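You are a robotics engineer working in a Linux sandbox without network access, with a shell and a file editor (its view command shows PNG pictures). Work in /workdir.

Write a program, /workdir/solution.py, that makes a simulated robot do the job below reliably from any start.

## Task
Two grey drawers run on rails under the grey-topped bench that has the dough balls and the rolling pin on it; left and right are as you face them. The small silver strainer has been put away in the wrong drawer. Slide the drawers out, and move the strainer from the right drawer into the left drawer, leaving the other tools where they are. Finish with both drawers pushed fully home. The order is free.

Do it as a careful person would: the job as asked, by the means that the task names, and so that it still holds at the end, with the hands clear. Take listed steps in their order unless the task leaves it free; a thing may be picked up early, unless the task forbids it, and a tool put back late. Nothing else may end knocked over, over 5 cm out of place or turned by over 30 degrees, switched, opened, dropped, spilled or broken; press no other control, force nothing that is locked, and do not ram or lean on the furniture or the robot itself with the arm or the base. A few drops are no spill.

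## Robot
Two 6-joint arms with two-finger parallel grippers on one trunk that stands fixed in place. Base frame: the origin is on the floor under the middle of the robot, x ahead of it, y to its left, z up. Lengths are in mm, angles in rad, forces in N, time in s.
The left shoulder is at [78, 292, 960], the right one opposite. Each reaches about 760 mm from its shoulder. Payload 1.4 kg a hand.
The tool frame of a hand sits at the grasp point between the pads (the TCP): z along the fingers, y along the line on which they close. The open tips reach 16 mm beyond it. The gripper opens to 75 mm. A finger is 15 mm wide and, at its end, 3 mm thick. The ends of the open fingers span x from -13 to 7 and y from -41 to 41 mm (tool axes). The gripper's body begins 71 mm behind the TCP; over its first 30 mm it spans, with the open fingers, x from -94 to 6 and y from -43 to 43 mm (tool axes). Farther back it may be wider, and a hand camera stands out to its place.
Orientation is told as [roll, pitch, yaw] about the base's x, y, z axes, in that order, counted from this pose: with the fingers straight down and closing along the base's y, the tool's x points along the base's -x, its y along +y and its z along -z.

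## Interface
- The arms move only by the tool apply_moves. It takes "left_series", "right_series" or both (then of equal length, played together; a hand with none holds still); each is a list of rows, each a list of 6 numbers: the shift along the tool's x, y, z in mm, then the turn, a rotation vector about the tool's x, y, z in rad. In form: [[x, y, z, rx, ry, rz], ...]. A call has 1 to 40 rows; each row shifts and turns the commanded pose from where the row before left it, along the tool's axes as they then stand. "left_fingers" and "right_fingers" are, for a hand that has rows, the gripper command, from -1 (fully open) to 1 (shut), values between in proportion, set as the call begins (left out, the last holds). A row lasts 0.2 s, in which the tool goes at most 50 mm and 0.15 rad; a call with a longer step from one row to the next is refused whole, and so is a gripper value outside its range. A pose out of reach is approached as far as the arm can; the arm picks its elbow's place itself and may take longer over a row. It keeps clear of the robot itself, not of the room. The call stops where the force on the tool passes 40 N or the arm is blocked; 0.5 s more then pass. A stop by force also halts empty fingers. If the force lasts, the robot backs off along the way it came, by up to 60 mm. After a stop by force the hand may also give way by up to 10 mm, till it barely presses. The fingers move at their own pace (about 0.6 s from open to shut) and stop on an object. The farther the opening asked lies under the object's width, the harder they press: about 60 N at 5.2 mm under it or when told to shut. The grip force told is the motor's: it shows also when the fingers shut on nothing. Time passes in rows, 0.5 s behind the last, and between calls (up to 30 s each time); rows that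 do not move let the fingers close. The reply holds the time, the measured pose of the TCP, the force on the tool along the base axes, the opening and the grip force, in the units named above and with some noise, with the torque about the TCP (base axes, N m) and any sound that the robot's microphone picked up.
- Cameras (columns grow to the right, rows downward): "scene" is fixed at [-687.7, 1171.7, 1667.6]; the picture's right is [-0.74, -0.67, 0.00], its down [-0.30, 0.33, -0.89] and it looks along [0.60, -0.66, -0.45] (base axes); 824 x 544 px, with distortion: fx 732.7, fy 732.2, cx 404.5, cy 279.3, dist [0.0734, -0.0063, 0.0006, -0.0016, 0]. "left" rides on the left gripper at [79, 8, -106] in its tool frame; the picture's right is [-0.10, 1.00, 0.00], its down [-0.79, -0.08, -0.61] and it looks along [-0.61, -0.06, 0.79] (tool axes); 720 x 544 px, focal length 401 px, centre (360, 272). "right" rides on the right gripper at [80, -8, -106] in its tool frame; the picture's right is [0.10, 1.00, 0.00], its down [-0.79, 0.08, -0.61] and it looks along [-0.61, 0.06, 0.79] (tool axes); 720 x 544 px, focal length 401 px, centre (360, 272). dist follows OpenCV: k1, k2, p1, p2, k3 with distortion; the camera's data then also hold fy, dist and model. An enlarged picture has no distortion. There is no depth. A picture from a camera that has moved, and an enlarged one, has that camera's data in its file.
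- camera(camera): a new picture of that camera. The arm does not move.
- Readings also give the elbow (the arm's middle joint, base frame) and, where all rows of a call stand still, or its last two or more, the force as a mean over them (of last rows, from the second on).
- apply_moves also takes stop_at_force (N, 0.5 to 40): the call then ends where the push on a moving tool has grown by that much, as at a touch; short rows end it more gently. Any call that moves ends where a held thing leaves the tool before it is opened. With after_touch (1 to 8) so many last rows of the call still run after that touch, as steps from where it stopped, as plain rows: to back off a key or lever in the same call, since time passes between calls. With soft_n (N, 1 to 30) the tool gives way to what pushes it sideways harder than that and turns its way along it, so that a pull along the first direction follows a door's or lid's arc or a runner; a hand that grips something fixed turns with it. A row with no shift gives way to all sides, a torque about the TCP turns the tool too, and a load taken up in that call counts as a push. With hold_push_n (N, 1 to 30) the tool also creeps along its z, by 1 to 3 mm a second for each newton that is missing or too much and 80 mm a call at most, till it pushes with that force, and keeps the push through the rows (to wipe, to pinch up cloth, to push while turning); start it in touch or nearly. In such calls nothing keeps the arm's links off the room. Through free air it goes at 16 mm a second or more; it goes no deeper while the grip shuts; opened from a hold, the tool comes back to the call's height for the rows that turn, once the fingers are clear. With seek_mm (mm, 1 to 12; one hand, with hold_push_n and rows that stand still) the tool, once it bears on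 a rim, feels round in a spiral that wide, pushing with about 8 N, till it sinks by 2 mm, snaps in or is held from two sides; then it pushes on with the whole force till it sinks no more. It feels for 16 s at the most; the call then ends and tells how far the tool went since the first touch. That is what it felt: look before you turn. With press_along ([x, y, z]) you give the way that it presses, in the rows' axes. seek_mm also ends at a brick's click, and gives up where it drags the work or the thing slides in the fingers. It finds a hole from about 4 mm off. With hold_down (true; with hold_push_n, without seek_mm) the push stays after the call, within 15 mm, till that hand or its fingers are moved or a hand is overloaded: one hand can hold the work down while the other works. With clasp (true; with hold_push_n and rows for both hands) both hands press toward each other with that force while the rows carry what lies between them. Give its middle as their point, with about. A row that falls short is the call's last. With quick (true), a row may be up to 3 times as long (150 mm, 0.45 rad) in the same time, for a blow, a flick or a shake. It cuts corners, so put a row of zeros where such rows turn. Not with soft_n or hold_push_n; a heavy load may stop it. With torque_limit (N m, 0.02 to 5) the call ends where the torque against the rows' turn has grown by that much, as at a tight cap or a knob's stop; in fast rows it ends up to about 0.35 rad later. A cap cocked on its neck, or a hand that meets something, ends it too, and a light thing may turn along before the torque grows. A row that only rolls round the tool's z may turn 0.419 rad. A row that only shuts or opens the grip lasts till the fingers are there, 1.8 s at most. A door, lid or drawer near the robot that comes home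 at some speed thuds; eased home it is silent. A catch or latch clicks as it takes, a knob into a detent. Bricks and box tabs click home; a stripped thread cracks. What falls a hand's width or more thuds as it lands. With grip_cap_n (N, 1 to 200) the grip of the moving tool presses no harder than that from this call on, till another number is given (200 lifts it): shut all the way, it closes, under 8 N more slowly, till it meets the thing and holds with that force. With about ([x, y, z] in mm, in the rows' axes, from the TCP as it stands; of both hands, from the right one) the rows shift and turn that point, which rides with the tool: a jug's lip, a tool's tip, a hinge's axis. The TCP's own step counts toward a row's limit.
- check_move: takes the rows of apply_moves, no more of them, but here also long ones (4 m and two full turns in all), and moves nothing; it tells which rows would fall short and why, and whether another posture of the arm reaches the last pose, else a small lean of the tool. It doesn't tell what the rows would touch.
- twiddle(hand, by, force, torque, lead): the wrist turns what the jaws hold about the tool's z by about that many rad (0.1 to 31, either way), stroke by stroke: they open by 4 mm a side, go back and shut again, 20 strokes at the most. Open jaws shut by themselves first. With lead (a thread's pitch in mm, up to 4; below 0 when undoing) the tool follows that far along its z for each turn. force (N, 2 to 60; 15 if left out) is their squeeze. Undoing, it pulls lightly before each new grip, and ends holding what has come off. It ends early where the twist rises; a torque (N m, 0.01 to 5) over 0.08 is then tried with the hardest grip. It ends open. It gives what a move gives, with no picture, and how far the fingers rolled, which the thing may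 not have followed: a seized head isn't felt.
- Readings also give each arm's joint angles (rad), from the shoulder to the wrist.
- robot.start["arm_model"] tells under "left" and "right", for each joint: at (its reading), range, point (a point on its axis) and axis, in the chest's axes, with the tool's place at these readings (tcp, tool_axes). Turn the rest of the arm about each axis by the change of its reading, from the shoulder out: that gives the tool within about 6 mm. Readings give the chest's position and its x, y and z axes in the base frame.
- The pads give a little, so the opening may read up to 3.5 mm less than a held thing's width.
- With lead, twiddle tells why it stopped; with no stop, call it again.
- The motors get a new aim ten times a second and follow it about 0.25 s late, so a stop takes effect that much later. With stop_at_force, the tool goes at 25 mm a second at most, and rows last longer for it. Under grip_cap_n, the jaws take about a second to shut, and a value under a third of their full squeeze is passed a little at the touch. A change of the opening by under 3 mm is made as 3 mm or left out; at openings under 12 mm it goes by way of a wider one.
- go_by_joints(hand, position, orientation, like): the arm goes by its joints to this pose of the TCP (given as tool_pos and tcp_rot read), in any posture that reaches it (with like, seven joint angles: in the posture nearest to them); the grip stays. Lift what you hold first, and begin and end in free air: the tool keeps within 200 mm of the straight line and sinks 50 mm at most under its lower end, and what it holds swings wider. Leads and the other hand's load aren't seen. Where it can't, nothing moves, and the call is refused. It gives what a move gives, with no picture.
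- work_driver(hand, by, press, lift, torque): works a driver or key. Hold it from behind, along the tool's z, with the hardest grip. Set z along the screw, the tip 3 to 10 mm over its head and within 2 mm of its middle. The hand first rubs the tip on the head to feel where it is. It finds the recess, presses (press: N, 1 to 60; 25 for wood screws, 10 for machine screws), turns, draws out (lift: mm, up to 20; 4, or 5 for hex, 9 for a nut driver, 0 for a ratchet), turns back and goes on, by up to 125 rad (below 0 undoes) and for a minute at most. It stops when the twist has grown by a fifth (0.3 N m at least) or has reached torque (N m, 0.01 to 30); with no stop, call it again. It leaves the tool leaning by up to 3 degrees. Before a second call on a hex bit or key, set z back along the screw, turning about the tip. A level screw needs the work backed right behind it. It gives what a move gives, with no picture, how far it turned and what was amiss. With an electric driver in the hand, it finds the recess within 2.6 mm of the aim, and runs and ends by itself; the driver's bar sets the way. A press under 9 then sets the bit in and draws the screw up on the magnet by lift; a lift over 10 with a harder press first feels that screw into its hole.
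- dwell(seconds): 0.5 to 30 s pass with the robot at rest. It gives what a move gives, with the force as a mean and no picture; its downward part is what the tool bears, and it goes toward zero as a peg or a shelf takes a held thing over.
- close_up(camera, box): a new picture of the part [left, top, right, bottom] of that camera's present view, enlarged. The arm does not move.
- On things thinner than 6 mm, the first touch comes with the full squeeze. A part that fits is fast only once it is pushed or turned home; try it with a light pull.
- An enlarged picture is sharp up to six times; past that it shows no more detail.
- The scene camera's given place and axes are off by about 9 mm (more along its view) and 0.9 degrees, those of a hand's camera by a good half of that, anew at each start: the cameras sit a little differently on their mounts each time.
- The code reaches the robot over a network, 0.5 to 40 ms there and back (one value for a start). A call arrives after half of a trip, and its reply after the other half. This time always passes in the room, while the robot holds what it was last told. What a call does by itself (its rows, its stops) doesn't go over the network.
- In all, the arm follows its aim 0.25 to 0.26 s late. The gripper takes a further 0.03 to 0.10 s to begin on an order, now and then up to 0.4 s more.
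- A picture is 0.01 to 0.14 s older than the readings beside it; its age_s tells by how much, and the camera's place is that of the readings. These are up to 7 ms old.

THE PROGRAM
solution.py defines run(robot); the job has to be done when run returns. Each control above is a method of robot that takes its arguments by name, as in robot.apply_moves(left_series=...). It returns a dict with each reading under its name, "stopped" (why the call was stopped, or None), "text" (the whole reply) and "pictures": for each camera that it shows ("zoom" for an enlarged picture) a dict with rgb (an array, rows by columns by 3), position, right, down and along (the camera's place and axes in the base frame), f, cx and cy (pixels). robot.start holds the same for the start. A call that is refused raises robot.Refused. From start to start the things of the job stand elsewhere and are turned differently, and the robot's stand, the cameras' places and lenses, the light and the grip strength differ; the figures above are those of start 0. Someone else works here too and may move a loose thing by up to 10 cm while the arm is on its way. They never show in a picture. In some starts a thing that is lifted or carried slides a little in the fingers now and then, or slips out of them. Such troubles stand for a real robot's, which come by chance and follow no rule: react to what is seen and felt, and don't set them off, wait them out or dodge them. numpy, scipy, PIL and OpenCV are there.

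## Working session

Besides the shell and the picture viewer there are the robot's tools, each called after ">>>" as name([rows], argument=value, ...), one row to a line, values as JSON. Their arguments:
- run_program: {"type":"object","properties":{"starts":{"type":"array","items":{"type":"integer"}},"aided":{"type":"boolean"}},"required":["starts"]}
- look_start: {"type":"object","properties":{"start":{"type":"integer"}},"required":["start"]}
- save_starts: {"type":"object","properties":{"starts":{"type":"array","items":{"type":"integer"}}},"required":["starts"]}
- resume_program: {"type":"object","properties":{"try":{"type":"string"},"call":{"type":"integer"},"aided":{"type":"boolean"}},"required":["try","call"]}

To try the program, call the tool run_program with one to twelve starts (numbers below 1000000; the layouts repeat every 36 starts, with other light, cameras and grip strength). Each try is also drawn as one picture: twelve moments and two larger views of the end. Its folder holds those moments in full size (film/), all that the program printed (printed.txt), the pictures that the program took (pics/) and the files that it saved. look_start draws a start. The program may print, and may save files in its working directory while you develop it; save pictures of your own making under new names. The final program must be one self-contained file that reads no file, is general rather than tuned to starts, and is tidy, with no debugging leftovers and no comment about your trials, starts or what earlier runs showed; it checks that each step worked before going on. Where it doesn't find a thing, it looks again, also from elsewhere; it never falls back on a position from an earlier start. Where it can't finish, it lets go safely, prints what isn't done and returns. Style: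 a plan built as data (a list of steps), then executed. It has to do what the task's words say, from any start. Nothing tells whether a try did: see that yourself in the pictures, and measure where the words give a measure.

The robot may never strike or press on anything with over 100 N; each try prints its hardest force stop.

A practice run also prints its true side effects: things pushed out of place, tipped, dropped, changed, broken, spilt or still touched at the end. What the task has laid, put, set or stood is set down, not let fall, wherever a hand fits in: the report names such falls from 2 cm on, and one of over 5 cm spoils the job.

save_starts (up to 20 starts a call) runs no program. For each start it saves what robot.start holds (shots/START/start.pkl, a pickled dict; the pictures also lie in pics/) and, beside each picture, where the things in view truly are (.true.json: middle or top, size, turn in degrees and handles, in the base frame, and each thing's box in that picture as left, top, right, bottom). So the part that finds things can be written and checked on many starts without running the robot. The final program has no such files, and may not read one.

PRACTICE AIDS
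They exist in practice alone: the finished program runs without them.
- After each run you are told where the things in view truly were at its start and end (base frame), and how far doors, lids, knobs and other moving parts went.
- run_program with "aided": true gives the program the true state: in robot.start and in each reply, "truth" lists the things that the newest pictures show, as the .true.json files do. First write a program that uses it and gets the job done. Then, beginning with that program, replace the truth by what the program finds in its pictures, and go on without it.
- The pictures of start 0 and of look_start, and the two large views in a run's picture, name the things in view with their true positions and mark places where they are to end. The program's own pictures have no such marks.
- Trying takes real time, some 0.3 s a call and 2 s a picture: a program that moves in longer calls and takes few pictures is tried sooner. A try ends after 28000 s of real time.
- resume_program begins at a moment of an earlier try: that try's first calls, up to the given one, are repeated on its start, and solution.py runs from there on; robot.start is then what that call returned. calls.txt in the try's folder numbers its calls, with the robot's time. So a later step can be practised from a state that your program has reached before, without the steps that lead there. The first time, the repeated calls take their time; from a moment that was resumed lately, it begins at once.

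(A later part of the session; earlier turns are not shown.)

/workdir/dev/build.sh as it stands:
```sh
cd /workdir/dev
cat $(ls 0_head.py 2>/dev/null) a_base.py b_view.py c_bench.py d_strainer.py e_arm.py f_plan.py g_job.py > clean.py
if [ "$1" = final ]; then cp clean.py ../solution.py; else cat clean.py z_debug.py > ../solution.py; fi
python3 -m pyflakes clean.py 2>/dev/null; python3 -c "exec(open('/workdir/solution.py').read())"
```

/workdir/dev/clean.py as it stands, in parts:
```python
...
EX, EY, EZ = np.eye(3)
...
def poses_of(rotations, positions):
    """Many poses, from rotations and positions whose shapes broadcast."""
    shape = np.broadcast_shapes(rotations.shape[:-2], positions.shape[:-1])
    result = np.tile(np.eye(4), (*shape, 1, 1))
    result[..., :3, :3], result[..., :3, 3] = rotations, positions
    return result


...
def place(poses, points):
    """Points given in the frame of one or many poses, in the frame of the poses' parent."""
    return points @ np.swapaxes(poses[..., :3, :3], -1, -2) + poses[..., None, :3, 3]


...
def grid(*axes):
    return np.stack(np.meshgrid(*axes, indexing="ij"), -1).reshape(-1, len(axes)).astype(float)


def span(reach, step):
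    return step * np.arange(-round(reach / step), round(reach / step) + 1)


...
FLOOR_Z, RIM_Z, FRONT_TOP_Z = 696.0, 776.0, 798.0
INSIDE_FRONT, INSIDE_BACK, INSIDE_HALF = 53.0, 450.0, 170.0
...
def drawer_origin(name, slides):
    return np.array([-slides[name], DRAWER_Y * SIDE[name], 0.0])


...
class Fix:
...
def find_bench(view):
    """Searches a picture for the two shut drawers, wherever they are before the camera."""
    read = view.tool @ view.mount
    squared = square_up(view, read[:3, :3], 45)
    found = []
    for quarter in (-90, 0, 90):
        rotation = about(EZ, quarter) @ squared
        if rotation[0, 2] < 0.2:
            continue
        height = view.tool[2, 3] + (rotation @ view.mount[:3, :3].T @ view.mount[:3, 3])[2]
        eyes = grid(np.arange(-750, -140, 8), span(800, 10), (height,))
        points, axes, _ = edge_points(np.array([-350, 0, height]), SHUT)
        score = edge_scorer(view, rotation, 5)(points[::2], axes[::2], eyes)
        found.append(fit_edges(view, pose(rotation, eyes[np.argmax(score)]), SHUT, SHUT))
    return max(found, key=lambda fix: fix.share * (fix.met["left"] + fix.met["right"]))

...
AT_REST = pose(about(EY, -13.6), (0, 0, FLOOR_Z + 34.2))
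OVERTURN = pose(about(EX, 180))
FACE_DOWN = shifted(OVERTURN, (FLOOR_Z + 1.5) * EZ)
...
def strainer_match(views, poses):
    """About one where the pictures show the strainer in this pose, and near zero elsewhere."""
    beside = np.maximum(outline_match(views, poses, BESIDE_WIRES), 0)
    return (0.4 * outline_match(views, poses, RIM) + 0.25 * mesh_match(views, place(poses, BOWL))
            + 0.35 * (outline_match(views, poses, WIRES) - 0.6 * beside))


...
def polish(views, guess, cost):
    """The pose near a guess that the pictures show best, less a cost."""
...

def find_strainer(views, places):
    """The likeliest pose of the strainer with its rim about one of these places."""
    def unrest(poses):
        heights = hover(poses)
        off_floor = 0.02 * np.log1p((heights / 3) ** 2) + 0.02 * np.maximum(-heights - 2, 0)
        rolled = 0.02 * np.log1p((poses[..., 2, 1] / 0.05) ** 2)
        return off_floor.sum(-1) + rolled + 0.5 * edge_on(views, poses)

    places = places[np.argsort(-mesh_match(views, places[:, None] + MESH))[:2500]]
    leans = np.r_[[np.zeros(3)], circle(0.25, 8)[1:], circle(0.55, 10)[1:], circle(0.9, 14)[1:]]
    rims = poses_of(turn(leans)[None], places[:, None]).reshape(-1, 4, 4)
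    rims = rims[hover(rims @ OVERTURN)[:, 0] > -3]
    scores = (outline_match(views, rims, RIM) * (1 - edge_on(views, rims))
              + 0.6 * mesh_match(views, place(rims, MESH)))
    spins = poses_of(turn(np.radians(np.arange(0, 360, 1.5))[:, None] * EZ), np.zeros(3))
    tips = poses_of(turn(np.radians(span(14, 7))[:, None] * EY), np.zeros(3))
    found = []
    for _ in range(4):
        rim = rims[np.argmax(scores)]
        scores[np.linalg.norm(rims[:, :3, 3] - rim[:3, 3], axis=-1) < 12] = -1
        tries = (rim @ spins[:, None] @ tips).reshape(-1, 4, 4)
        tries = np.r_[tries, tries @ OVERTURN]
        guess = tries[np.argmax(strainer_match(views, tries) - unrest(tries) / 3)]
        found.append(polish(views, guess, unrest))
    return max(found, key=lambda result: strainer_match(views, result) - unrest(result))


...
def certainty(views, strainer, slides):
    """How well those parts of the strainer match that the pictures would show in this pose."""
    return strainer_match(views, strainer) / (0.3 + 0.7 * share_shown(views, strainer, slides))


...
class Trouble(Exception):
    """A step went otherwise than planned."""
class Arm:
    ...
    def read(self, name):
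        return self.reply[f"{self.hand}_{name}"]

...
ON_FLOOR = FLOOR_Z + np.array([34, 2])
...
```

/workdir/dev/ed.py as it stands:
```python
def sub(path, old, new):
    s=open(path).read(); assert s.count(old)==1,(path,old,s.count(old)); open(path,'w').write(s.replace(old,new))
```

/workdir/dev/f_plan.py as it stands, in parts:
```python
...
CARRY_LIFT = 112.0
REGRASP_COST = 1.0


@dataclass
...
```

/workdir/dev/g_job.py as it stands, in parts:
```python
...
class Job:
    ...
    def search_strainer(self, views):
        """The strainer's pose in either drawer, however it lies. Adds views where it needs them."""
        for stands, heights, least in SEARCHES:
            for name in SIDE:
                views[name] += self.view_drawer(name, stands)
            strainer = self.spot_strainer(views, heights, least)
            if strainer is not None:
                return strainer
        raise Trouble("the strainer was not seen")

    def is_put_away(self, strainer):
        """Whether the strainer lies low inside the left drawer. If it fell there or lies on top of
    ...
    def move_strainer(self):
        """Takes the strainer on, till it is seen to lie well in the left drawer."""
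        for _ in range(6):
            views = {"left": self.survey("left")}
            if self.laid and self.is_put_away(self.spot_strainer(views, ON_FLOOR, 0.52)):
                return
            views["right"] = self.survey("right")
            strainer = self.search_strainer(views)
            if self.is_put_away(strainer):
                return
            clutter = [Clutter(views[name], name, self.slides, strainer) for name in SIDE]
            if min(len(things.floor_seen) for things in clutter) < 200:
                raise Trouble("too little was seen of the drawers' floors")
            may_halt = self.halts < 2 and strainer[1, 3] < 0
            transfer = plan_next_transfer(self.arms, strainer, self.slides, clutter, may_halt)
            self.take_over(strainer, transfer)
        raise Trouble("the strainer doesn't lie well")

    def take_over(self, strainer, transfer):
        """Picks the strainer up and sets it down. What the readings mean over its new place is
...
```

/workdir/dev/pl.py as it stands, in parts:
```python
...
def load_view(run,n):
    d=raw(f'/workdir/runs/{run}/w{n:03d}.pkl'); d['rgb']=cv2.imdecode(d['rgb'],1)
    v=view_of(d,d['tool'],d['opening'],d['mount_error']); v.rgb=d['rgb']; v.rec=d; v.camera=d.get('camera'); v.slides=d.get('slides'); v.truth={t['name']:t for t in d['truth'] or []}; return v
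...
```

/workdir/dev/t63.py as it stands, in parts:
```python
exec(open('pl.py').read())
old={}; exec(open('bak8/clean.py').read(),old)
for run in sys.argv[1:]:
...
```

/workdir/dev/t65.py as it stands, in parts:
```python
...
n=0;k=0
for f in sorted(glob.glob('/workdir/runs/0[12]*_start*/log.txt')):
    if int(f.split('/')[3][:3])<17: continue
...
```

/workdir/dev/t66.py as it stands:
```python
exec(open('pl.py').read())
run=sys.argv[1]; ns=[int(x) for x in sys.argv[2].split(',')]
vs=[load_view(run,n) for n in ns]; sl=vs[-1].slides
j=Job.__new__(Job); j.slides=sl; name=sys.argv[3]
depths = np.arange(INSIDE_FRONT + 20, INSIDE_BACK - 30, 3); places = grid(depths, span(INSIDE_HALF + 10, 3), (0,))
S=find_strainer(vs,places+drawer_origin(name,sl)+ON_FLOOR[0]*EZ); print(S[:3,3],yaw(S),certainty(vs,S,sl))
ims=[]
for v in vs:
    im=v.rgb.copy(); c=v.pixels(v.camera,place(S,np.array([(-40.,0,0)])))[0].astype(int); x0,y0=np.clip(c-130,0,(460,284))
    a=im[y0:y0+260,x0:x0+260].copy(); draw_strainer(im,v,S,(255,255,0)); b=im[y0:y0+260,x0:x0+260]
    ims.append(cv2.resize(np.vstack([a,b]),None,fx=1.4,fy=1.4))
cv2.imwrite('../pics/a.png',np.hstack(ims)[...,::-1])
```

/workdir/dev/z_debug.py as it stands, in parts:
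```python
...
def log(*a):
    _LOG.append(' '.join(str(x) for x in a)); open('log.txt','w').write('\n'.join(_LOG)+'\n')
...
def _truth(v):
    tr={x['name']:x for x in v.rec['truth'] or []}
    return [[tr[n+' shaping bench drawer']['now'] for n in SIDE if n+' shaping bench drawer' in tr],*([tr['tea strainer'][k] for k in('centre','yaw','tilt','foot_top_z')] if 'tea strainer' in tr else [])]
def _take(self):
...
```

```bash
cd /workdir/dev; cat > p4.py <<'EOF'
from ed import sub
sub('d_strainer.py','''    found = []
    for _ in range(4):
        rim = rims[np.argmax(scores)]
        scores[np.linalg.norm(rims[:, :3, 3] - rim[:3, 3], axis=-1) < 12] = -1
        tries = (rim @ spins[:, None] @ tips).reshape(-1, 4, 4)
        tries = np.r_[tries, tries @ OVERTURN]
        guess = tries[np.argmax(strainer_match(views, tries) - unrest(tries) / 3)]
        found.append(polish(views, guess, unrest))
''','''    level = np.unique(rims[np.argsort((rims[:, 2, 2] < 0.95) - scores)[:100], :3, 3], axis=0)
    rest = AT_REST if places[0, 2] > FLOOR_Z + 10 else FACE_DOWN
    families = [poses_of((spins @ rest)[None, :, :3, :3], level[:, None]).reshape(-1, 4, 4)]
    for _ in range(4):
        rim = rims[np.argmax(scores)]
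        scores[np.linalg.norm(rims[:, :3, 3] - rim[:3, 3], axis=-1) < 12] = -1
        tries = (rim @ spins[:, None] @ tips).reshape(-1, 4, 4)
        families.append(np.r_[tries, tries @ OVERTURN])
    guesses = [tries[np.argmax(strainer_match(views, tries) - unrest(tries) / 3)]
               for tries in families]
    found = [polish(views, guess, unrest) for guess in guesses]
''')
EOF
PYTHONPATH=. python3 p4.py; sh build.sh; cat > t68.py <<'EOF'
exec(open('pl.py').read())
import re
old={}; exec(open('bak8/clean.py').read(),old)
fs=[f for f in sorted(glob.glob('/workdir/runs/0[12]*_start*/log.txt')) if int(f.split('/')[3][:3])>=17][int(sys.argv[1])::2]
depths = np.arange(INSIDE_FRONT + 20, INSIDE_BACK - 30, 3); places = grid(depths, span(INSIDE_HALF + 10, 3), (0,))
for f in fs:
    run=f.split('/')[3]; seen=[]
    for m in re.finditer(r'STRAINER \[(.*?)\] \[\s*([-\d.]+)\s+([-\d.]+)',open(f).read()):
        ns=tuple(int(x) for x in m[1].split(','))
        if ns in seen or len(seen)>=4: continue
        seen.append(ns); name='left' if float(m[3])>0 else 'right'
        vs=[load_view(run,n) for n in ns]; sl=vs[-1].slides; out=[]
        for h in ON_FLOOR:
            for fn in (old['find_strainer'],find_strainer):
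                t0=time.process_time(); S=fn(vs,places+drawer_origin(name,sl)+h*EZ); out.append((certainty(vs,S,sl),S,time.process_time()-t0))
        t=[v.truth.get('tea strainer') for v in vs if 'tea strainer' in v.truth]
        there='?'
        if t:
            c=(np.linalg.inv(vs[0].rec['bench'])@np.r_[t[-1]['centre'],1])[:3]; there='IN' if (c[1]>0)==(name=='left') and c[2]<780 and abs(c[1])<360 else 'no'
        print(run,ns[0],name,there,*['%.2f'%o[0] for o in out],'moved %.0f %.0f'%tuple(np.abs(place(out[k][1],np.array([(-100.,0,0)]))-place(out[k+1][1],np.array([(-100.,0,0)]))).max() for k in (0,2)),'%.1fs'%out[1][2],flush=True)
EOF
(OMP_NUM_THREADS=1 python3 t68.py 0 > o1.txt 2>&1 &) ; OMP_NUM_THREADS=1 timeout 560 python3 t68.py 1 > o2.txt 2>&1; cat o1.txt o2.txt | wc -l; head -20 o2.txt
```

```text
106
017_start69 11 left no 0.28 0.28 0.29 0.30 moved 1 13 3.8s
017_start69 15 right IN 0.62 0.61 0.38 0.38 moved 0 0 3.1s
017_start69 25 left IN 0.66 0.66 0.51 0.54 moved 0 1 3.2s
017_start71 17 left no 0.36 0.36 0.35 0.35 moved 0 10 3.6s
017_start71 21 right IN 0.77 0.77 0.57 0.57 moved 0 1 3.2s
017_start71 31 left IN 0.57 0.58 0.42 0.41 moved 0 68 4.0s
017_start78 15 left no 0.32 0.28 0.28 0.28 moved 66 0 3.8s
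017_start78 19 right IN 0.69 0.69 0.46 0.53 moved 0 12 3.4s
017_start78 30 left IN 0.66 0.66 0.43 0.43 moved 0 0 3.6s
017_start81 13 left no 0.26 0.31 0.28 0.29 moved 83 34 3.8s
017_start81 17 right IN 0.70 0.70 0.58 0.58 moved 0 0 3.3s
017_start81 27 left IN 0.62 0.62 0.37 0.37 moved 0 0 3.2s
017_start83 11 left no 0.27 0.29 0.40 0.40 moved 206 0 3.8s
017_start83 15 right IN 0.69 0.69 0.57 0.57 moved 0 0 3.3s
017_start83 25 left IN 0.71 0.71 0.56 0.56 moved 0 0 3.3s
017_start86 15 left no 0.33 0.35 0.32 0.34 moved 11 127 3.7s
017_start86 19 right IN 0.65 0.65 0.51 0.51 moved 0 0 3.3s
017_start86 29 left IN 0.59 0.59 0.42 0.42 moved 0 0 3.4s
018_start78 15 left no 0.28 0.29 0.31 0.31 moved 77 0 3.8s
018_start78 19 right IN 0.70 0.70 0.50 0.50 moved 0 0 3.3s
```

```bash
cd /workdir/dev; tail -1 o1.txt o2.txt 2>/dev/null || (tail -n1 o1.txt; tail -n1 o2.txt); sed -i 's/\[int(sys.argv\[1\])::2\]/[int(sys.argv[1])::2][int(sys.argv[2]):]/' t68.py; n=$(cut -d' ' -f1 o2.txt | uniq | wc -l); OMP_NUM_THREADS=1 timeout 570 python3 t68.py 1 $n >> o2.txt 2>&1; cat o1.txt o2.txt | wc -l
```

```text
019_start87 13 left no 0.33 0.36 0.32 0.32 moved 223 0 3.5s
019_start88 19 right IN 0.70 0.70 0.48 0.49 moved 0 2 3.4s
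204
```

```bash
cd /workdir/dev; cat o1.txt o2.txt | awk '{o=($5>$7?$5:$7); n=($6>$8?$6:$8); if ($4=="IN") { if (n-o>0.02||o-n>0.02||n<0.56||$10>3) print } else if (n>0.39) print}' | sort; echo; cat o1.txt o2.txt | awk '$4=="IN"{a++} $4!="IN"{b++} END{print a,b}'; pgrep -f t68
```

```text
017_start83 11 left no 0.27 0.29 0.40 0.40 moved 206 0 3.8s
017_start85 33 right no 0.40 0.39 0.42 0.42 moved 15 0 3.5s
018_start78 30 left IN 0.68 0.72 0.51 0.51 moved 2 1 3.4s
018_start89 19 right IN 0.62 0.63 0.43 0.43 moved 5 0 3.3s
018_start91 33 left IN 0.55 0.55 0.43 0.43 moved 0 0 3.1s
018_start94 22 right IN 0.64 0.65 0.43 0.43 moved 4 0 3.3s
018_start96 31 left IN 0.30 0.48 0.57 0.57 moved 378 0 3.4s
018_start98 19 right IN 0.67 0.67 0.55 0.55 moved 4 0 3.2s

128 77
10125
```

```bash
cd /workdir/dev; grep -n "STRAINER\|LOOK 3[1-4]" ../runs/018_start96/log.txt | cut -c1-220; OMP_NUM_THREADS=1 python3 t66.py 018_start96 31,32,33,34 left
```

```text
136:STRAINER [15, 16, 17, 18] [ 58.7  72.7 729.6] -103 [13.1 -1.6 55.8] [-0.4  0.3] 0.24 0.30 2.9s
137:STRAINER [15, 16, 17, 18] [ 96.2  46.  697.9] -111 [  0.2   0.6 -57.3] [ 0.  -0.2] 0.25 0.34 2.7s
138:STRAINER [19, 20, 21, 22] [-112.3 -162.6  730.4] -178 [13.3  0.5 55.7] [0.4 0.8] 0.72 0.72 2.9s
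139:STRAINER [19, 20, 21, 22] [ -97.2 -159.5  705.3] -179 [  3.    0.5 -57.2] [6.  0.4] 0.55 0.55 2.9s
229:LOOK 31 left good [74, 18, 88] 0.79 corr [-2.7 -4.   0.7] [0.  1.7 0.6] off [ 2.6  1.9 -0.7] slides [318.9 316. ] [317.1, 314.7] [353.0, 228.0, 702.0] 79.0 161 [650.0, 755.0]
232:LOOK 32 left good [91, 25, 59] 0.79 corr [ 0.8 -0.3 -0.5] [-0.2 -0.1  0.2] off [ 1.7  2.2 -0.3] slides [318.6 316.4] [317.1, 314.7] [353.0, 228.0, 702.0] 79.0 161 [650.0, 755.0]
235:LOOK 33 left good [0, 0, 127] 0.90 corr [0.7 1.7 0.3] [ 0.   0.2 -0.3] off [ 1.   0.5 -0.5] slides [318.6 316.4] [317.1, 314.7] [353.0, 228.0, 702.0] 79.0 161 [650.0, 755.0]
238:LOOK 34 left good [81, 0, 88] 0.80 corr [-2.6 -0.5 -1.3] [0.5 0.1 0.2] off [3.6 1.  0.7] slides [318.1 316.4] [317.1, 314.7] [353.0, 228.0, 702.0] 79.0 161 [650.0, 755.0]
253:STRAINER [31, 32, 33, 34] [ 61.7  82.7 729.8] -149 [13.4 -0.4 55.7] [-0.2 -0.1] 0.27 0.32 2.7s
254:STRAINER [31, 32, 33, 34] [-205.4  272.7  697.9] 76 [  0.2   0.6 -57.3] [ 0.1 -0.1] 0.43 0.56 2.9s
255:STRAINER [35, 36, 37, 38] [  64.  -188.9  730.5] 131 [13.9  0.4 55.6] [ 0.5 -0.6] 0.21 0.28 3.0s
256:STRAINER [35, 36, 37, 38] [-181.7  -55.   702. ] 175 [  1.4  -7.8 -56.7] [-0.   0.4] 0.24 0.27 2.5s
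365:STRAINER [46, 47, 48, 49] [-178.6  241.   729.1] -171 [13.4  0.4 55.7] [-0.9 -0.6] 0.40 0.44 2.7s
366:STRAINER [46, 47, 48, 49] [-177.6  245.1  698.5] -173 [  0.5   0.1 -57.3] [ 0.6 -0.3] 0.51 0.56 2.6s
[-215.2  270.1  728.9] 80 0.48448794471062206
```

View /workdir/pics/a.png

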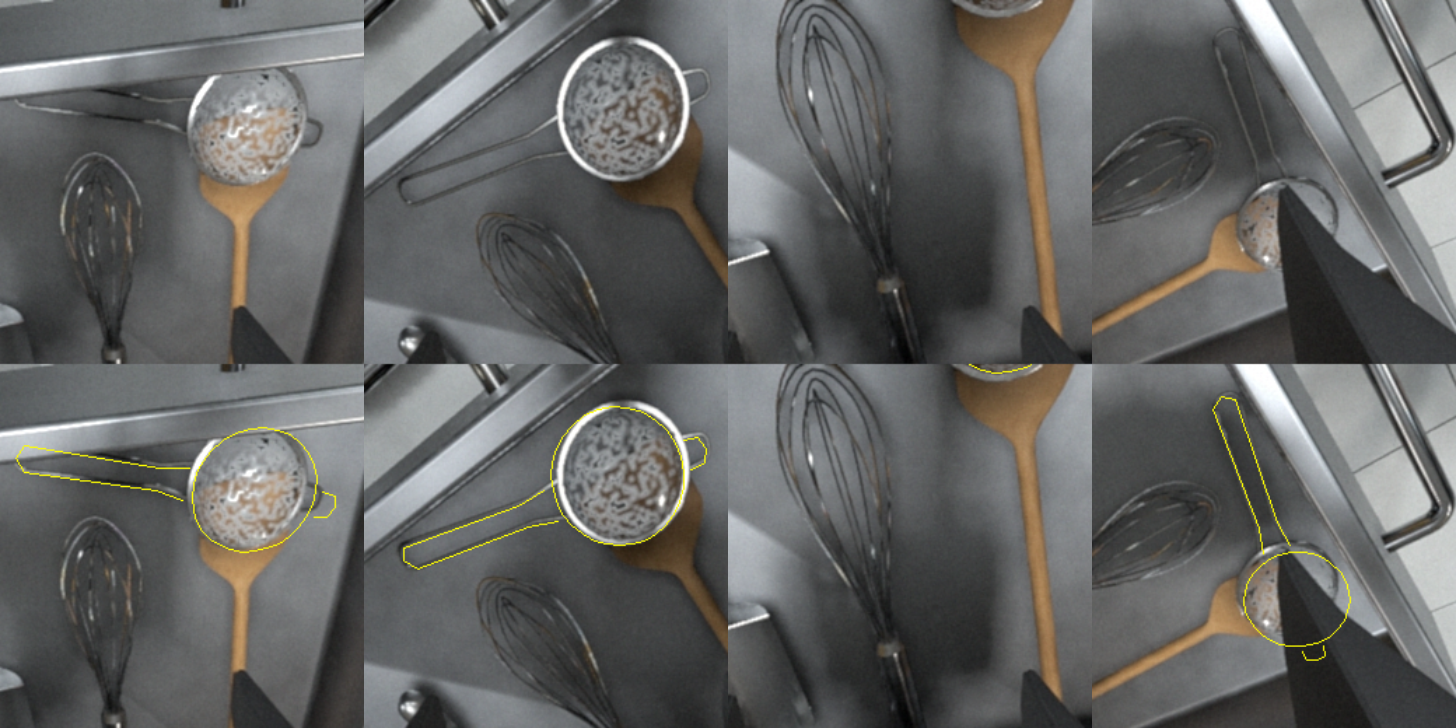

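```bash
cd /workdir/dev; OMP_NUM_THREADS=1 python3 t66.py 024_start1020 27,28,29,30 left; cat > p5.py <<'EOF'
from ed import sub
sub('g_job.py','''            if strainer is not None:
                return strainer
        raise Trouble("the strainer was not seen")
''','''            if strainer is not None:
                return strainer
        return None
''')
sub('g_job.py','''"""The strainer's pose in either drawer, however it lies. Adds views where it needs them."""''','''"""The strainer's pose in either drawer, however it lies, or None. Adds views if need be."""''')
sub('g_job.py','''            strainer = self.search_strainer(views)
            if self.is_put_away(strainer):
                return
''','''            strainer = self.search_strainer(views)
            if self.is_put_away(strainer):
                return
            if strainer is None and self.laid:
                print("The strainer can't be made out, but was felt to be held till it was laid.")
                return
            if strainer is None:
                raise Trouble("the strainer was not seen")
''')
sub('g_job.py','''            self.take_over(strainer, transfer)
''','''            if transfer.cost > COST_LIMIT:
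                raise Trouble("the hand has too little room to take the strainer")
            self.take_over(strainer, transfer)
''')
sub('f_plan.py','''REGRASP_COST = 1.0
''','''REGRASP_COST = 1.0
COST_LIMIT = 12.0  # of a transfer that the hand can make without running into something
''')
EOF
PYTHONPATH=. python3 p5.py; sh build.sh; awk 'length>100' clean.py; pgrep -f t68; cat o1.txt | awk '{o=($5>$7?$5:$7); n=($6>$8?$6:$8); if ($4=="IN") { if (n-o>0.02||o-n>0.02||n<0.56||$10>3) print } else if (n>0.39) print}' | sort
```

```text
[-31.2 226.2 731.1] -2 0.7065215798317765
10125
017_start85 33 right no 0.40 0.39 0.42 0.42 moved 15 0 3.5s
018_start94 22 right IN 0.64 0.65 0.43 0.43 moved 4 0 3.3s
018_start98 19 right IN 0.67 0.67 0.55 0.55 moved 4 0 3.2s
023_start1030 28 left IN 0.50 0.50 0.44 0.44 moved 0 0 2.9s
```

```bash
cd /workdir/dev; grep -n "STRAINER\|TRANSFER" ../runs/023_start1030/log.txt | cut -c1-160; OMP_NUM_THREADS=1 python3 t66.py 023_start1030 28,29,30,31 left
```

```text
138:STRAINER [15, 16, 17, 18] [ -8.   85.4 729.7] 9 [13.2 -0.7 55.8] [-0.3  0.5] 0.27 0.30 2.4s
139:STRAINER [15, 16, 17, 18] [-150.2  188.4  697.2] -176 [ -0.2  -0.  -57.3] [-0.4  0.2] 0.26 0.27 0.9s
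140:STRAINER [19, 20, 21, 22] [-114.5 -152.4  729.8] -178 [13.2  0.3 55.8] [-0.2  0.5] 0.68 0.69 2.5s
141:STRAINER [19, 20, 21, 22] [-102.1 -153.3  711.6] -176 [  6.2  -0.  -57. ] [10.6 -0.7] 0.53 0.54 0.9s
142:TRANSFER 1.88 left width 4 [ 13.1 -31.2   3.6] z [-4.5  0.4 -8.9] out [-25.   0.  70.] to [-186.1  252.   730. ] 170 in [ 0.  0. 70.] 5.6s
247:STRAINER [28, 29, 30, 31] [-180.7  249.4  729.6] -167 [12.4 -1.  55.9] [-0.4  2.1] 0.45 0.50 2.3s
248:STRAINER [28, 29, 30, 31] [-173.1  249.   698.4] -161 [  0.4  -0.4 -57.3] [ 0.5 -0.1] 0.41 0.44 0.9s
263:STRAINER [28, 29, 30, 31] [-180.7  249.5  729.8] -166 [ 9.9 -1.6 56.4] [-0.2  8.4] 0.49 0.55 2.4s
264:STRAINER [28, 29, 30, 31] [-173.1  249.   698.4] -161 [  0.4  -0.4 -57.3] [ 0.5 -0.1] 0.41 0.44 0.9s
265:STRAINER [32, 33, 34, 35] [  58.3 -113.8  730.2] 143 [13.6  0.1 55.7] [ 0.2 -0. ] 0.28 0.31 2.4s
266:STRAINER [32, 33, 34, 35] [ 95.  -82.4 697.6] 70 [ -0.   -0.2 -57.3] [-0.   0.1] 0.24 0.26 1.0s
[-180.5  249.3  729.5] -167 0.4996466552805943
```

View /workdir/pics/a.png

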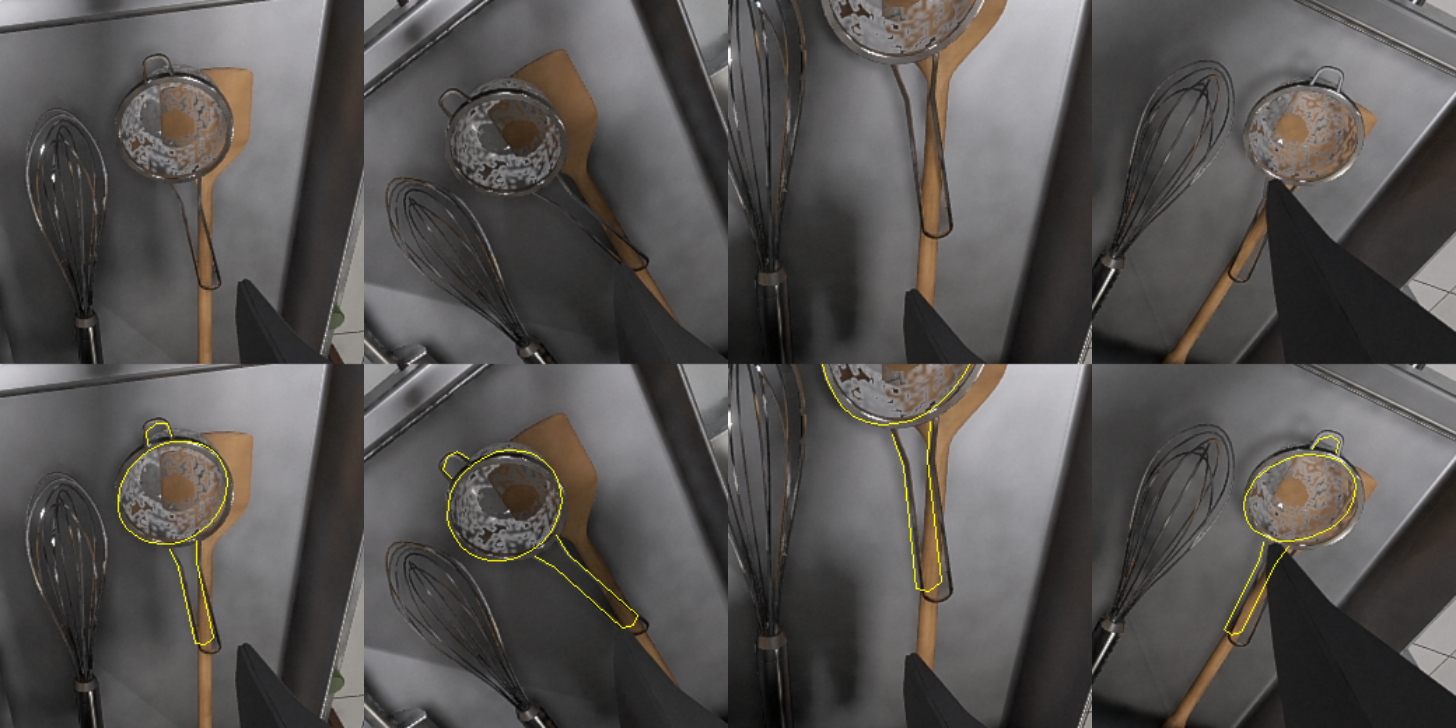

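>>> run_program(starts=[1046,1048,1056,1058,1060,1067,1070,1071,1079,1092,1064,1076], aided=true)

```text
start 1046: the program ran to its end; ended at 431 s after 470 calls; force stops 0; side effects: none; picture: runs/025_start1046/film.png
truly, at the start (base frame, mm): right shaping bench drawer middle [827.0, 360.0, 723.0], slid to 0.0 (shut 0.0, open 320.0); left shaping bench drawer middle [573.0, 615.0, 723.0], slid to 0.0 (shut 0.0, open 320.0); dough ball middle [721.0, 509.0, 899.0]; rolling pin middle [431.0, 686.0, 908.0], turned -45.0 degrees
truly, at the end (base frame, mm): right shaping bench drawer middle [827.0, 360.0, 723.0], slid to 0.0 (shut 0.0, open 320.0); left shaping bench drawer middle [573.0, 615.0, 723.0], slid to 0.0 (shut 0.0, open 320.0); rolling pin middle [431.0, 686.0, 908.0], turned -45.0 degrees
truly, parts that move: right shaping bench drawer slides from 0 (shut) to 320 (open) mm: 0 at the start, 0 to 310.6 on the way, 0 at the end; left shaping bench drawer slides from 0 (shut) to 320 (open) mm: 0 at the start, 0 to 250.7 on the way, 0 at the end
The strainer lies in the left drawer, and both drawers are home.

start 1048: the program ran to its end; ended at 508 s after 550 calls; force stops 0; side effects: none; picture: runs/025_start1048/film.png
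truly, at the start (base frame, mm): right shaping bench drawer middle [690.0, -130.0, 723.0], slid to 0.0 (shut 0.0, open 320.0); left shaping bench drawer middle [690.0, 230.0, 723.0], slid to 0.0 (shut 0.0, open 320.0); rolling pin middle [640.0, 380.0, 908.0], turned -90.0 degrees; flour bowl middle [700.0, -230.0, 915.0], turned -180.0 degrees; pastry brush middle [770.0, 450.0, 886.0], turned -100.0 degrees; dough in a tub middle [750.0, -500.0, 907.0], turned 180.0 degrees; dough tub middle [750.0, -500.0, 944.0], turned -90.0 degrees; dough ball middle [720.0, 50.0, 899.0]; dough tub lid middle [750.0, -500.0, 1003.0], turned -90.0 degrees; whisk middle [772.0, 230.0, 723.0], turned 179.0 degrees
truly, at the end (base frame, mm): right shaping bench drawer middle [690.0, -130.0, 723.0], slid to 0.0 (shut 0.0, open 320.0); left shaping bench drawer middle [690.0, 230.0, 723.0], slid to 0.0 (shut 0.0, open 320.0); rolling pin middle [640.0, 380.0, 908.0], turned -90.0 degrees
truly, parts that move: right shaping bench drawer slides from 0 (shut) to 320 (open) mm: 0 at the start, 0 to 312.8 on the way, 0 at the end; left shaping bench drawer slides from 0 (shut) to 320 (open) mm: 0 at the start, 0 to 316.2 on the way, 0 at the end
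The strainer lies in the left drawer, and both drawers are home.

start 1056: the program ran to its end; ended at 501 s after 543 calls; force stops 0; side effects: none; picture: runs/025_start1056/film.png
truly, at the start (base frame, mm): right shaping bench drawer middle [690.0, -80.0, 723.0], slid to 0.0 (shut 0.0, open 320.0); left shaping bench drawer middle [690.0, 280.0, 723.0], slid to 0.0 (shut 0.0, open 320.0); rolling pin middle [640.0, 430.0, 908.0], turned -90.0 degrees; flour bowl middle [700.0, -180.0, 915.0], turned -180.0 degrees; dough ball middle [720.0, 100.0, 899.0]; dough in a tub middle [750.0, -450.0, 907.0], turned 180.0 degrees; dough tub middle [750.0, -450.0, 944.0], turned -90.0 degrees; dough tub lid middle [750.0, -450.0, 1003.0], turned -90.0 degrees; pastry brush middle [770.0, 500.0, 886.0], turned -100.0 degrees; wooden spatula middle [772.0, 380.0, 702.0], turned -178.0 degrees; flour scoop middle [772.0, 180.0, 717.0], turned 179.0 degrees; whisk middle [772.0, 280.0, 723.0], turned 179.0 degrees; dough ball middle [830.0, 200.0, 899.0]
truly, at the end (base frame, mm): right shaping bench drawer middle [690.0, -80.0, 723.0], slid to 0.0 (shut 0.0, open 320.0); left shaping bench drawer middle [690.0, 280.0, 723.0], slid to 0.0 (shut 0.0, open 320.0); rolling pin middle [640.0, 430.0, 908.0], turned -90.0 degrees
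truly, parts that move: right shaping bench drawer slides from 0 (shut) to 320 (open) mm: 0 at the start, 0 to 290 on the way, 0 at the end; left shaping bench drawer slides from 0 (shut) to 320 (open) mm: 0 at the start, 0 to 306.1 on the way, 0 at the end
The strainer lies in the left drawer, and both drawers are home.

start 1058: the program ran to its end; ended at 499 s after 535 calls; force stops 0; side effects: none; picture: runs/025_start1058/film.png
truly, at the start (base frame, mm): right shaping bench drawer middle [690.0, -130.0, 723.0], slid to 0.0 (shut 0.0, open 320.0); left shaping bench drawer middle [690.0, 230.0, 723.0], slid to 0.0 (shut 0.0, open 320.0); tea strainer middle [745.0, -130.0, 720.0], turned -178.0 degrees; rolling pin middle [640.0, 380.0, 908.0], turned -90.0 degrees; flour bowl middle [700.0, -230.0, 915.0], turned -180.0 degrees; pastry brush middle [770.0, 450.0, 886.0], turned -100.0 degrees; dough in a tub middle [750.0, -500.0, 907.0], turned 180.0 degrees; dough tub middle [750.0, -500.0, 944.0], turned -90.0 degrees; dough ball middle [720.0, 50.0, 899.0]; dough tub lid middle [750.0, -500.0, 1003.0], turned -90.0 degrees; whisk middle [772.0, 230.0, 723.0], turned 179.0 degrees
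truly, at the end (base frame, mm): right shaping bench drawer middle [690.0, -130.0, 723.0], slid to 0.0 (shut 0.0, open 320.0); left shaping bench drawer middle [690.0, 230.0, 723.0], slid to 0.0 (shut 0.0, open 320.0); rolling pin middle [640.0, 380.0, 908.0], turned -90.0 degrees
truly, parts that move: right shaping bench drawer slides from 0 (shut) to 320 (open) mm: 0 at the start, 0 to 306.7 on the way, 0 at the end; left shaping bench drawer slides from 0 (shut) to 320 (open) mm: 0 at the start, 0 to 306 on the way, 0 at the end
The strainer lies in the left drawer, and both drawers are home.

start 1060: the program ran to its end; ended at 520 s after 580 calls; force stops 0; side effects: none; picture: runs/025_start1060/film.png
truly, at the start (base frame, mm): right shaping bench drawer middle [690.0, -130.0, 723.0], slid to 0.0 (shut 0.0, open 320.0); left shaping bench drawer middle [690.0, 230.0, 723.0], slid to 0.0 (shut 0.0, open 320.0); rolling pin middle [640.0, 380.0, 908.0], turned -90.0 degrees; flour bowl middle [700.0, -230.0, 915.0], turned -180.0 degrees; pastry brush middle [770.0, 450.0, 886.0], turned -100.0 degrees; dough ball middle [720.0, 50.0, 899.0]; dough in a tub middle [750.0, -500.0, 907.0], turned 180.0 degrees; dough tub middle [750.0, -500.0, 944.0], turned -90.0 degrees; potato masher middle [772.0, -186.0, 726.0], turned -178.0 degrees; dough tub lid middle [750.0, -500.0, 1003.0], turned -90.0 degrees; whisk middle [772.0, 230.0, 723.0], turned 179.0 degrees
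truly, at the end (base frame, mm): right shaping bench drawer middle [690.0, -130.0, 723.0], slid to 0.0 (shut 0.0, open 320.0); left shaping bench drawer middle [690.0, 230.0, 723.0], slid to 0.0 (shut 0.0, open 320.0); rolling pin middle [640.0, 380.0, 908.0], turned -90.0 degrees
truly, parts that move: right shaping bench drawer slides from 0 (shut) to 320 (open) mm: 0 at the start, 0 to 320 on the way, 0 at the end; left shaping bench drawer slides from 0 (shut) to 320 (open) mm: 0 at the start, 0 to 314.5 on the way, 0 at the end
The strainer lies in the left drawer, and both drawers are home.

start 1067: the program ran to its end; ended at 513 s after 544 calls; force stops 0; side effects: none; picture: runs/025_start1067/film.png
truly, at the start (base frame, mm): right shaping bench drawer middle [690.0, -80.0, 723.0], slid to 0.0 (shut 0.0, open 320.0); left shaping bench drawer middle [690.0, 280.0, 723.0], slid to 0.0 (shut 0.0, open 320.0); rolling pin middle [640.0, 430.0, 908.0], turned -90.0 degrees; flour bowl middle [700.0, -180.0, 915.0], turned -180.0 degrees; dough ball middle [720.0, 100.0, 899.0]; dough in a tub middle [750.0, -450.0, 907.0], turned 180.0 degrees; dough tub middle [750.0, -450.0, 944.0], turned -90.0 degrees; dough tub lid middle [750.0, -450.0, 1003.0], turned -90.0 degrees; pastry brush middle [770.0, 500.0, 886.0], turned -100.0 degrees; wooden spatula middle [772.0, 380.0, 702.0], turned -178.0 degrees; dough ball middle [830.0, 200.0, 899.0]
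truly, at the end (base frame, mm): right shaping bench drawer middle [690.0, -80.0, 723.0], slid to 0.0 (shut 0.0, open 320.0); left shaping bench drawer middle [690.0, 280.0, 723.0], slid to 0.0 (shut 0.0, open 320.0); rolling pin middle [640.0, 430.0, 908.0], turned -90.0 degrees
truly, parts that move: right shaping bench drawer slides from 0 (shut) to 320 (open) mm: 0 at the start, 0 to 291.8 on the way, 0 at the end; left shaping bench drawer slides from 0 (shut) to 320 (open) mm: 0 at the start, 0 to 308.4 on the way, 0 at the end
The strainer lies in the left drawer, and both drawers are home.

start 1070: the program ran to its end; ended at 499 s after 548 calls; force stops 0; side effects: none; picture: runs/025_start1070/film.png
truly, at the start (base frame, mm): right shaping bench drawer middle [690.0, -130.0, 723.0], slid to 0.0 (shut 0.0, open 320.0); left shaping bench drawer middle [690.0, 230.0, 723.0], slid to 0.0 (shut 0.0, open 320.0); tea strainer middle [747.0, -130.0, 720.0], turned -178.0 degrees; rolling pin middle [640.0, 380.0, 908.0], turned -90.0 degrees; flour bowl middle [700.0, -230.0, 915.0], turned -180.0 degrees; potato masher middle [747.0, -230.0, 726.0], turned -178.0 degrees; dough in a tub middle [750.0, -500.0, 907.0], turned 180.0 degrees; dough tub middle [750.0, -500.0, 944.0], turned -90.0 degrees; wooden spatula middle [772.0, 330.0, 702.0], turned -178.0 degrees; dough ball middle [720.0, 50.0, 899.0]; dough tub lid middle [750.0, -500.0, 1003.0], turned -90.0 degrees; whisk middle [772.0, 230.0, 723.0], turned 179.0 degrees
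truly, at the end (base frame, mm): right shaping bench drawer middle [690.0, -130.0, 723.0], slid to 0.0 (shut 0.0, open 320.0); left shaping bench drawer middle [690.0, 230.0, 723.0], slid to 0.0 (shut 0.0, open 320.0); rolling pin middle [640.0, 380.0, 908.0], turned -90.0 degrees
truly, parts that move: right shaping bench drawer slides from 0 (shut) to 320 (open) mm: 0 at the start, 0 to 301.3 on the way, 0 at the end; left shaping bench drawer slides from 0 (shut) to 320 (open) mm: 0 at the start, 0 to 311.7 on the way, 0 at the end
The strainer lies in the left drawer, and both drawers are home.

start 1071: the program ran to its end; ended at 502 s after 530 calls; force stops 0; side effects: none; picture: runs/025_start1071/film.png
truly, at the start (base frame, mm): right shaping bench drawer middle [690.0, -130.0, 723.0], slid to 0.0 (shut 0.0, open 320.0); left shaping bench drawer middle [690.0, 230.0, 723.0], slid to 0.0 (shut 0.0, open 320.0); tea strainer middle [749.0, -130.0, 720.0], turned -178.0 degrees; rolling pin middle [640.0, 380.0, 908.0], turned -90.0 degrees; flour bowl middle [700.0, -230.0, 915.0], turned -180.0 degrees; potato masher middle [749.0, -230.0, 726.0], turned -178.0 degrees; pastry brush middle [770.0, 450.0, 886.0], turned -100.0 degrees; dough in a tub middle [750.0, -500.0, 907.0], turned 180.0 degrees; dough tub middle [750.0, -500.0, 944.0], turned -90.0 degrees; dough ball middle [720.0, 50.0, 899.0]; wooden spatula middle [772.0, 330.0, 702.0], turned -178.0 degrees; dough tub lid middle [750.0, -500.0, 1003.0], turned -90.0 degrees; whisk middle [772.0, 230.0, 723.0], turned 179.0 degrees
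truly, at the end (base frame, mm): right shaping bench drawer middle [690.0, -130.0, 723.0], slid to 0.0 (shut 0.0, open 320.0); left shaping bench drawer middle [690.0, 230.0, 723.0], slid to 0.0 (shut 0.0, open 320.0); rolling pin middle [640.0, 380.0, 908.0], turned -90.0 degrees
truly, parts that move: right shaping bench drawer slides from 0 (shut) to 320 (open) mm: 0 at the start, 0 to 291.9 on the way, 0 at the end; left shaping bench drawer slides from 0 (shut) to 320 (open) mm: 0 at the start, 0 to 314.6 on the way, 0 at the end
The strainer lies in the left drawer, and both drawers are home.

start 1079: the program ran to its end; ended at 515 s after 535 calls; force stops 0; side effects: none; picture: runs/025_start1079/film.png
truly, at the start (base frame, mm): right shaping bench drawer middle [690.0, -80.0, 723.0], slid to 0.0 (shut 0.0, open 320.0); left shaping bench drawer middle [690.0, 280.0, 723.0], slid to 0.0 (shut 0.0, open 320.0); rolling pin middle [640.0, 430.0, 908.0], turned -90.0 degrees; flour bowl middle [700.0, -180.0, 915.0], turned -180.0 degrees; dough ball middle [720.0, 100.0, 899.0]; dough in a tub middle [750.0, -450.0, 907.0], turned 180.0 degrees; dough tub middle [750.0, -450.0, 944.0], turned -90.0 degrees; dough tub lid middle [750.0, -450.0, 1003.0], turned -90.0 degrees; potato masher middle [772.0, -133.0, 726.0], turned -178.0 degrees; flour scoop middle [772.0, 180.0, 717.0], turned 179.0 degrees; whisk middle [772.0, 280.0, 723.0], turned 179.0 degrees; dough ball middle [830.0, 200.0, 899.0]
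truly, at the end (base frame, mm): right shaping bench drawer middle [690.0, -80.0, 723.0], slid to 0.0 (shut 0.0, open 320.0); left shaping bench drawer middle [690.0, 280.0, 723.0], slid to 0.0 (shut 0.0, open 320.0); rolling pin middle [640.0, 430.0, 908.0], turned -90.0 degrees
truly, parts that move: right shaping bench drawer slides from 0 (shut) to 320 (open) mm: 0 at the start, 0 to 304.3 on the way, 0 at the end; left shaping bench drawer slides from 0 (shut) to 320 (open) mm: 0 at the start, 0 to 306.8 on the way, 0 at the end
The strainer lies in the left drawer, and both drawers are home.

start 1092: the program ran to its end; ended at 505 s after 540 calls; force stops 0; side effects: none; picture: runs/025_start1092/film.png
truly, at the start (base frame, mm): right shaping bench drawer middle [690.0, -80.0, 723.0], slid to 0.0 (shut 0.0, open 320.0); left shaping bench drawer middle [690.0, 280.0, 723.0], slid to 0.0 (shut 0.0, open 320.0); rolling pin middle [640.0, 430.0, 908.0], turned -90.0 degrees; flour bowl middle [700.0, -180.0, 915.0], turned -180.0 degrees; dough ball middle [720.0, 100.0, 899.0]; dough in a tub middle [750.0, -450.0, 907.0], turned 180.0 degrees; dough tub middle [750.0, -450.0, 944.0], turned -90.0 degrees; dough tub lid middle [750.0, -450.0, 1003.0], turned -90.0 degrees; pastry brush middle [770.0, 500.0, 886.0], turned -100.0 degrees; wooden spatula middle [772.0, 380.0, 702.0], turned -178.0 degrees; dough ball middle [830.0, 200.0, 899.0]
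truly, at the end (base frame, mm): right shaping bench drawer middle [690.0, -80.0, 723.0], slid to 0.0 (shut 0.0, open 320.0); left shaping bench drawer middle [690.0, 280.0, 723.0], slid to 0.0 (shut 0.0, open 320.0); tea strainer middle [753.0, 337.0, 721.0], turned -10.0 degrees; rolling pin middle [640.0, 430.0, 908.0], turned -90.0 degrees
truly, parts that move: right shaping bench drawer slides from 0 (shut) to 320 (open) mm: 0 at the start, 0 to 294.2 on the way, 0 at the end; left shaping bench drawer slides from 0 (shut) to 320 (open) mm: 0 at the start, 0 to 304.3 on the way, 0 at the end
The strainer lies in the left drawer, and both drawers are home.

start 1064: the program ran to its end; ended at 710 s after 723 calls; force stops 0; side effects: bench tea strainer was dropped, not set down; tea strainer was let fall 6 cm into its place; picture: runs/025_start1064/film.png
truly, at the start (base frame, mm): right shaping bench drawer middle [840.0, -230.0, 723.0], slid to 0.0 (shut 0.0, open 320.0); left shaping bench drawer middle [840.0, 130.0, 723.0], slid to 0.0 (shut 0.0, open 320.0)
truly, at the end (base frame, mm): right shaping bench drawer middle [840.0, -230.0, 723.0], slid to 0.0 (shut 0.0, open 320.0); left shaping bench drawer middle [840.0, 130.0, 723.0], slid to 0.0 (shut 0.0, open 320.0)
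truly, parts that move: right shaping bench drawer slides from 0 (shut) to 320 (open) mm: 0 at the start, 0 to 316.6 on the way, 0 at the end; left shaping bench drawer slides from 0 (shut) to 320 (open) mm: 0 at the start, 0 to 317.1 on the way, 0 at the end
Trying to move the strainer into the left drawer: the strainer is no longer where it was seen
The strainer lies in the left drawer, and both drawers are home.

start 1076: the program ran to its end; ended at 579 s after 615 calls; force stops 0; side effects: none; picture: runs/025_start1076/film.png
truly, at the start (base frame, mm): right shaping bench drawer middle [790.0, -180.0, 723.0], slid to 0.0 (shut 0.0, open 320.0); left shaping bench drawer middle [790.0, 180.0, 723.0], slid to 0.0 (shut 0.0, open 320.0)
truly, at the end (base frame, mm): right shaping bench drawer middle [790.0, -180.0, 723.0], slid to 0.0 (shut 0.0, open 320.0); left shaping bench drawer middle [790.0, 180.0, 723.0], slid to 0.0 (shut 0.0, open 320.0); tea strainer middle [868.0, 228.0, 720.0], turned 0.0 degrees
truly, parts that move: right shaping bench drawer slides from 0 (shut) to 320 (open) mm: 0 at the start, 0 to 307 on the way, 0 at the end; left shaping bench drawer slides from 0 (shut) to 320 (open) mm: 0 at the start, 0 to 305.9 on the way, 0 at the end
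The strainer lies in the left drawer, and both drawers are home.
```

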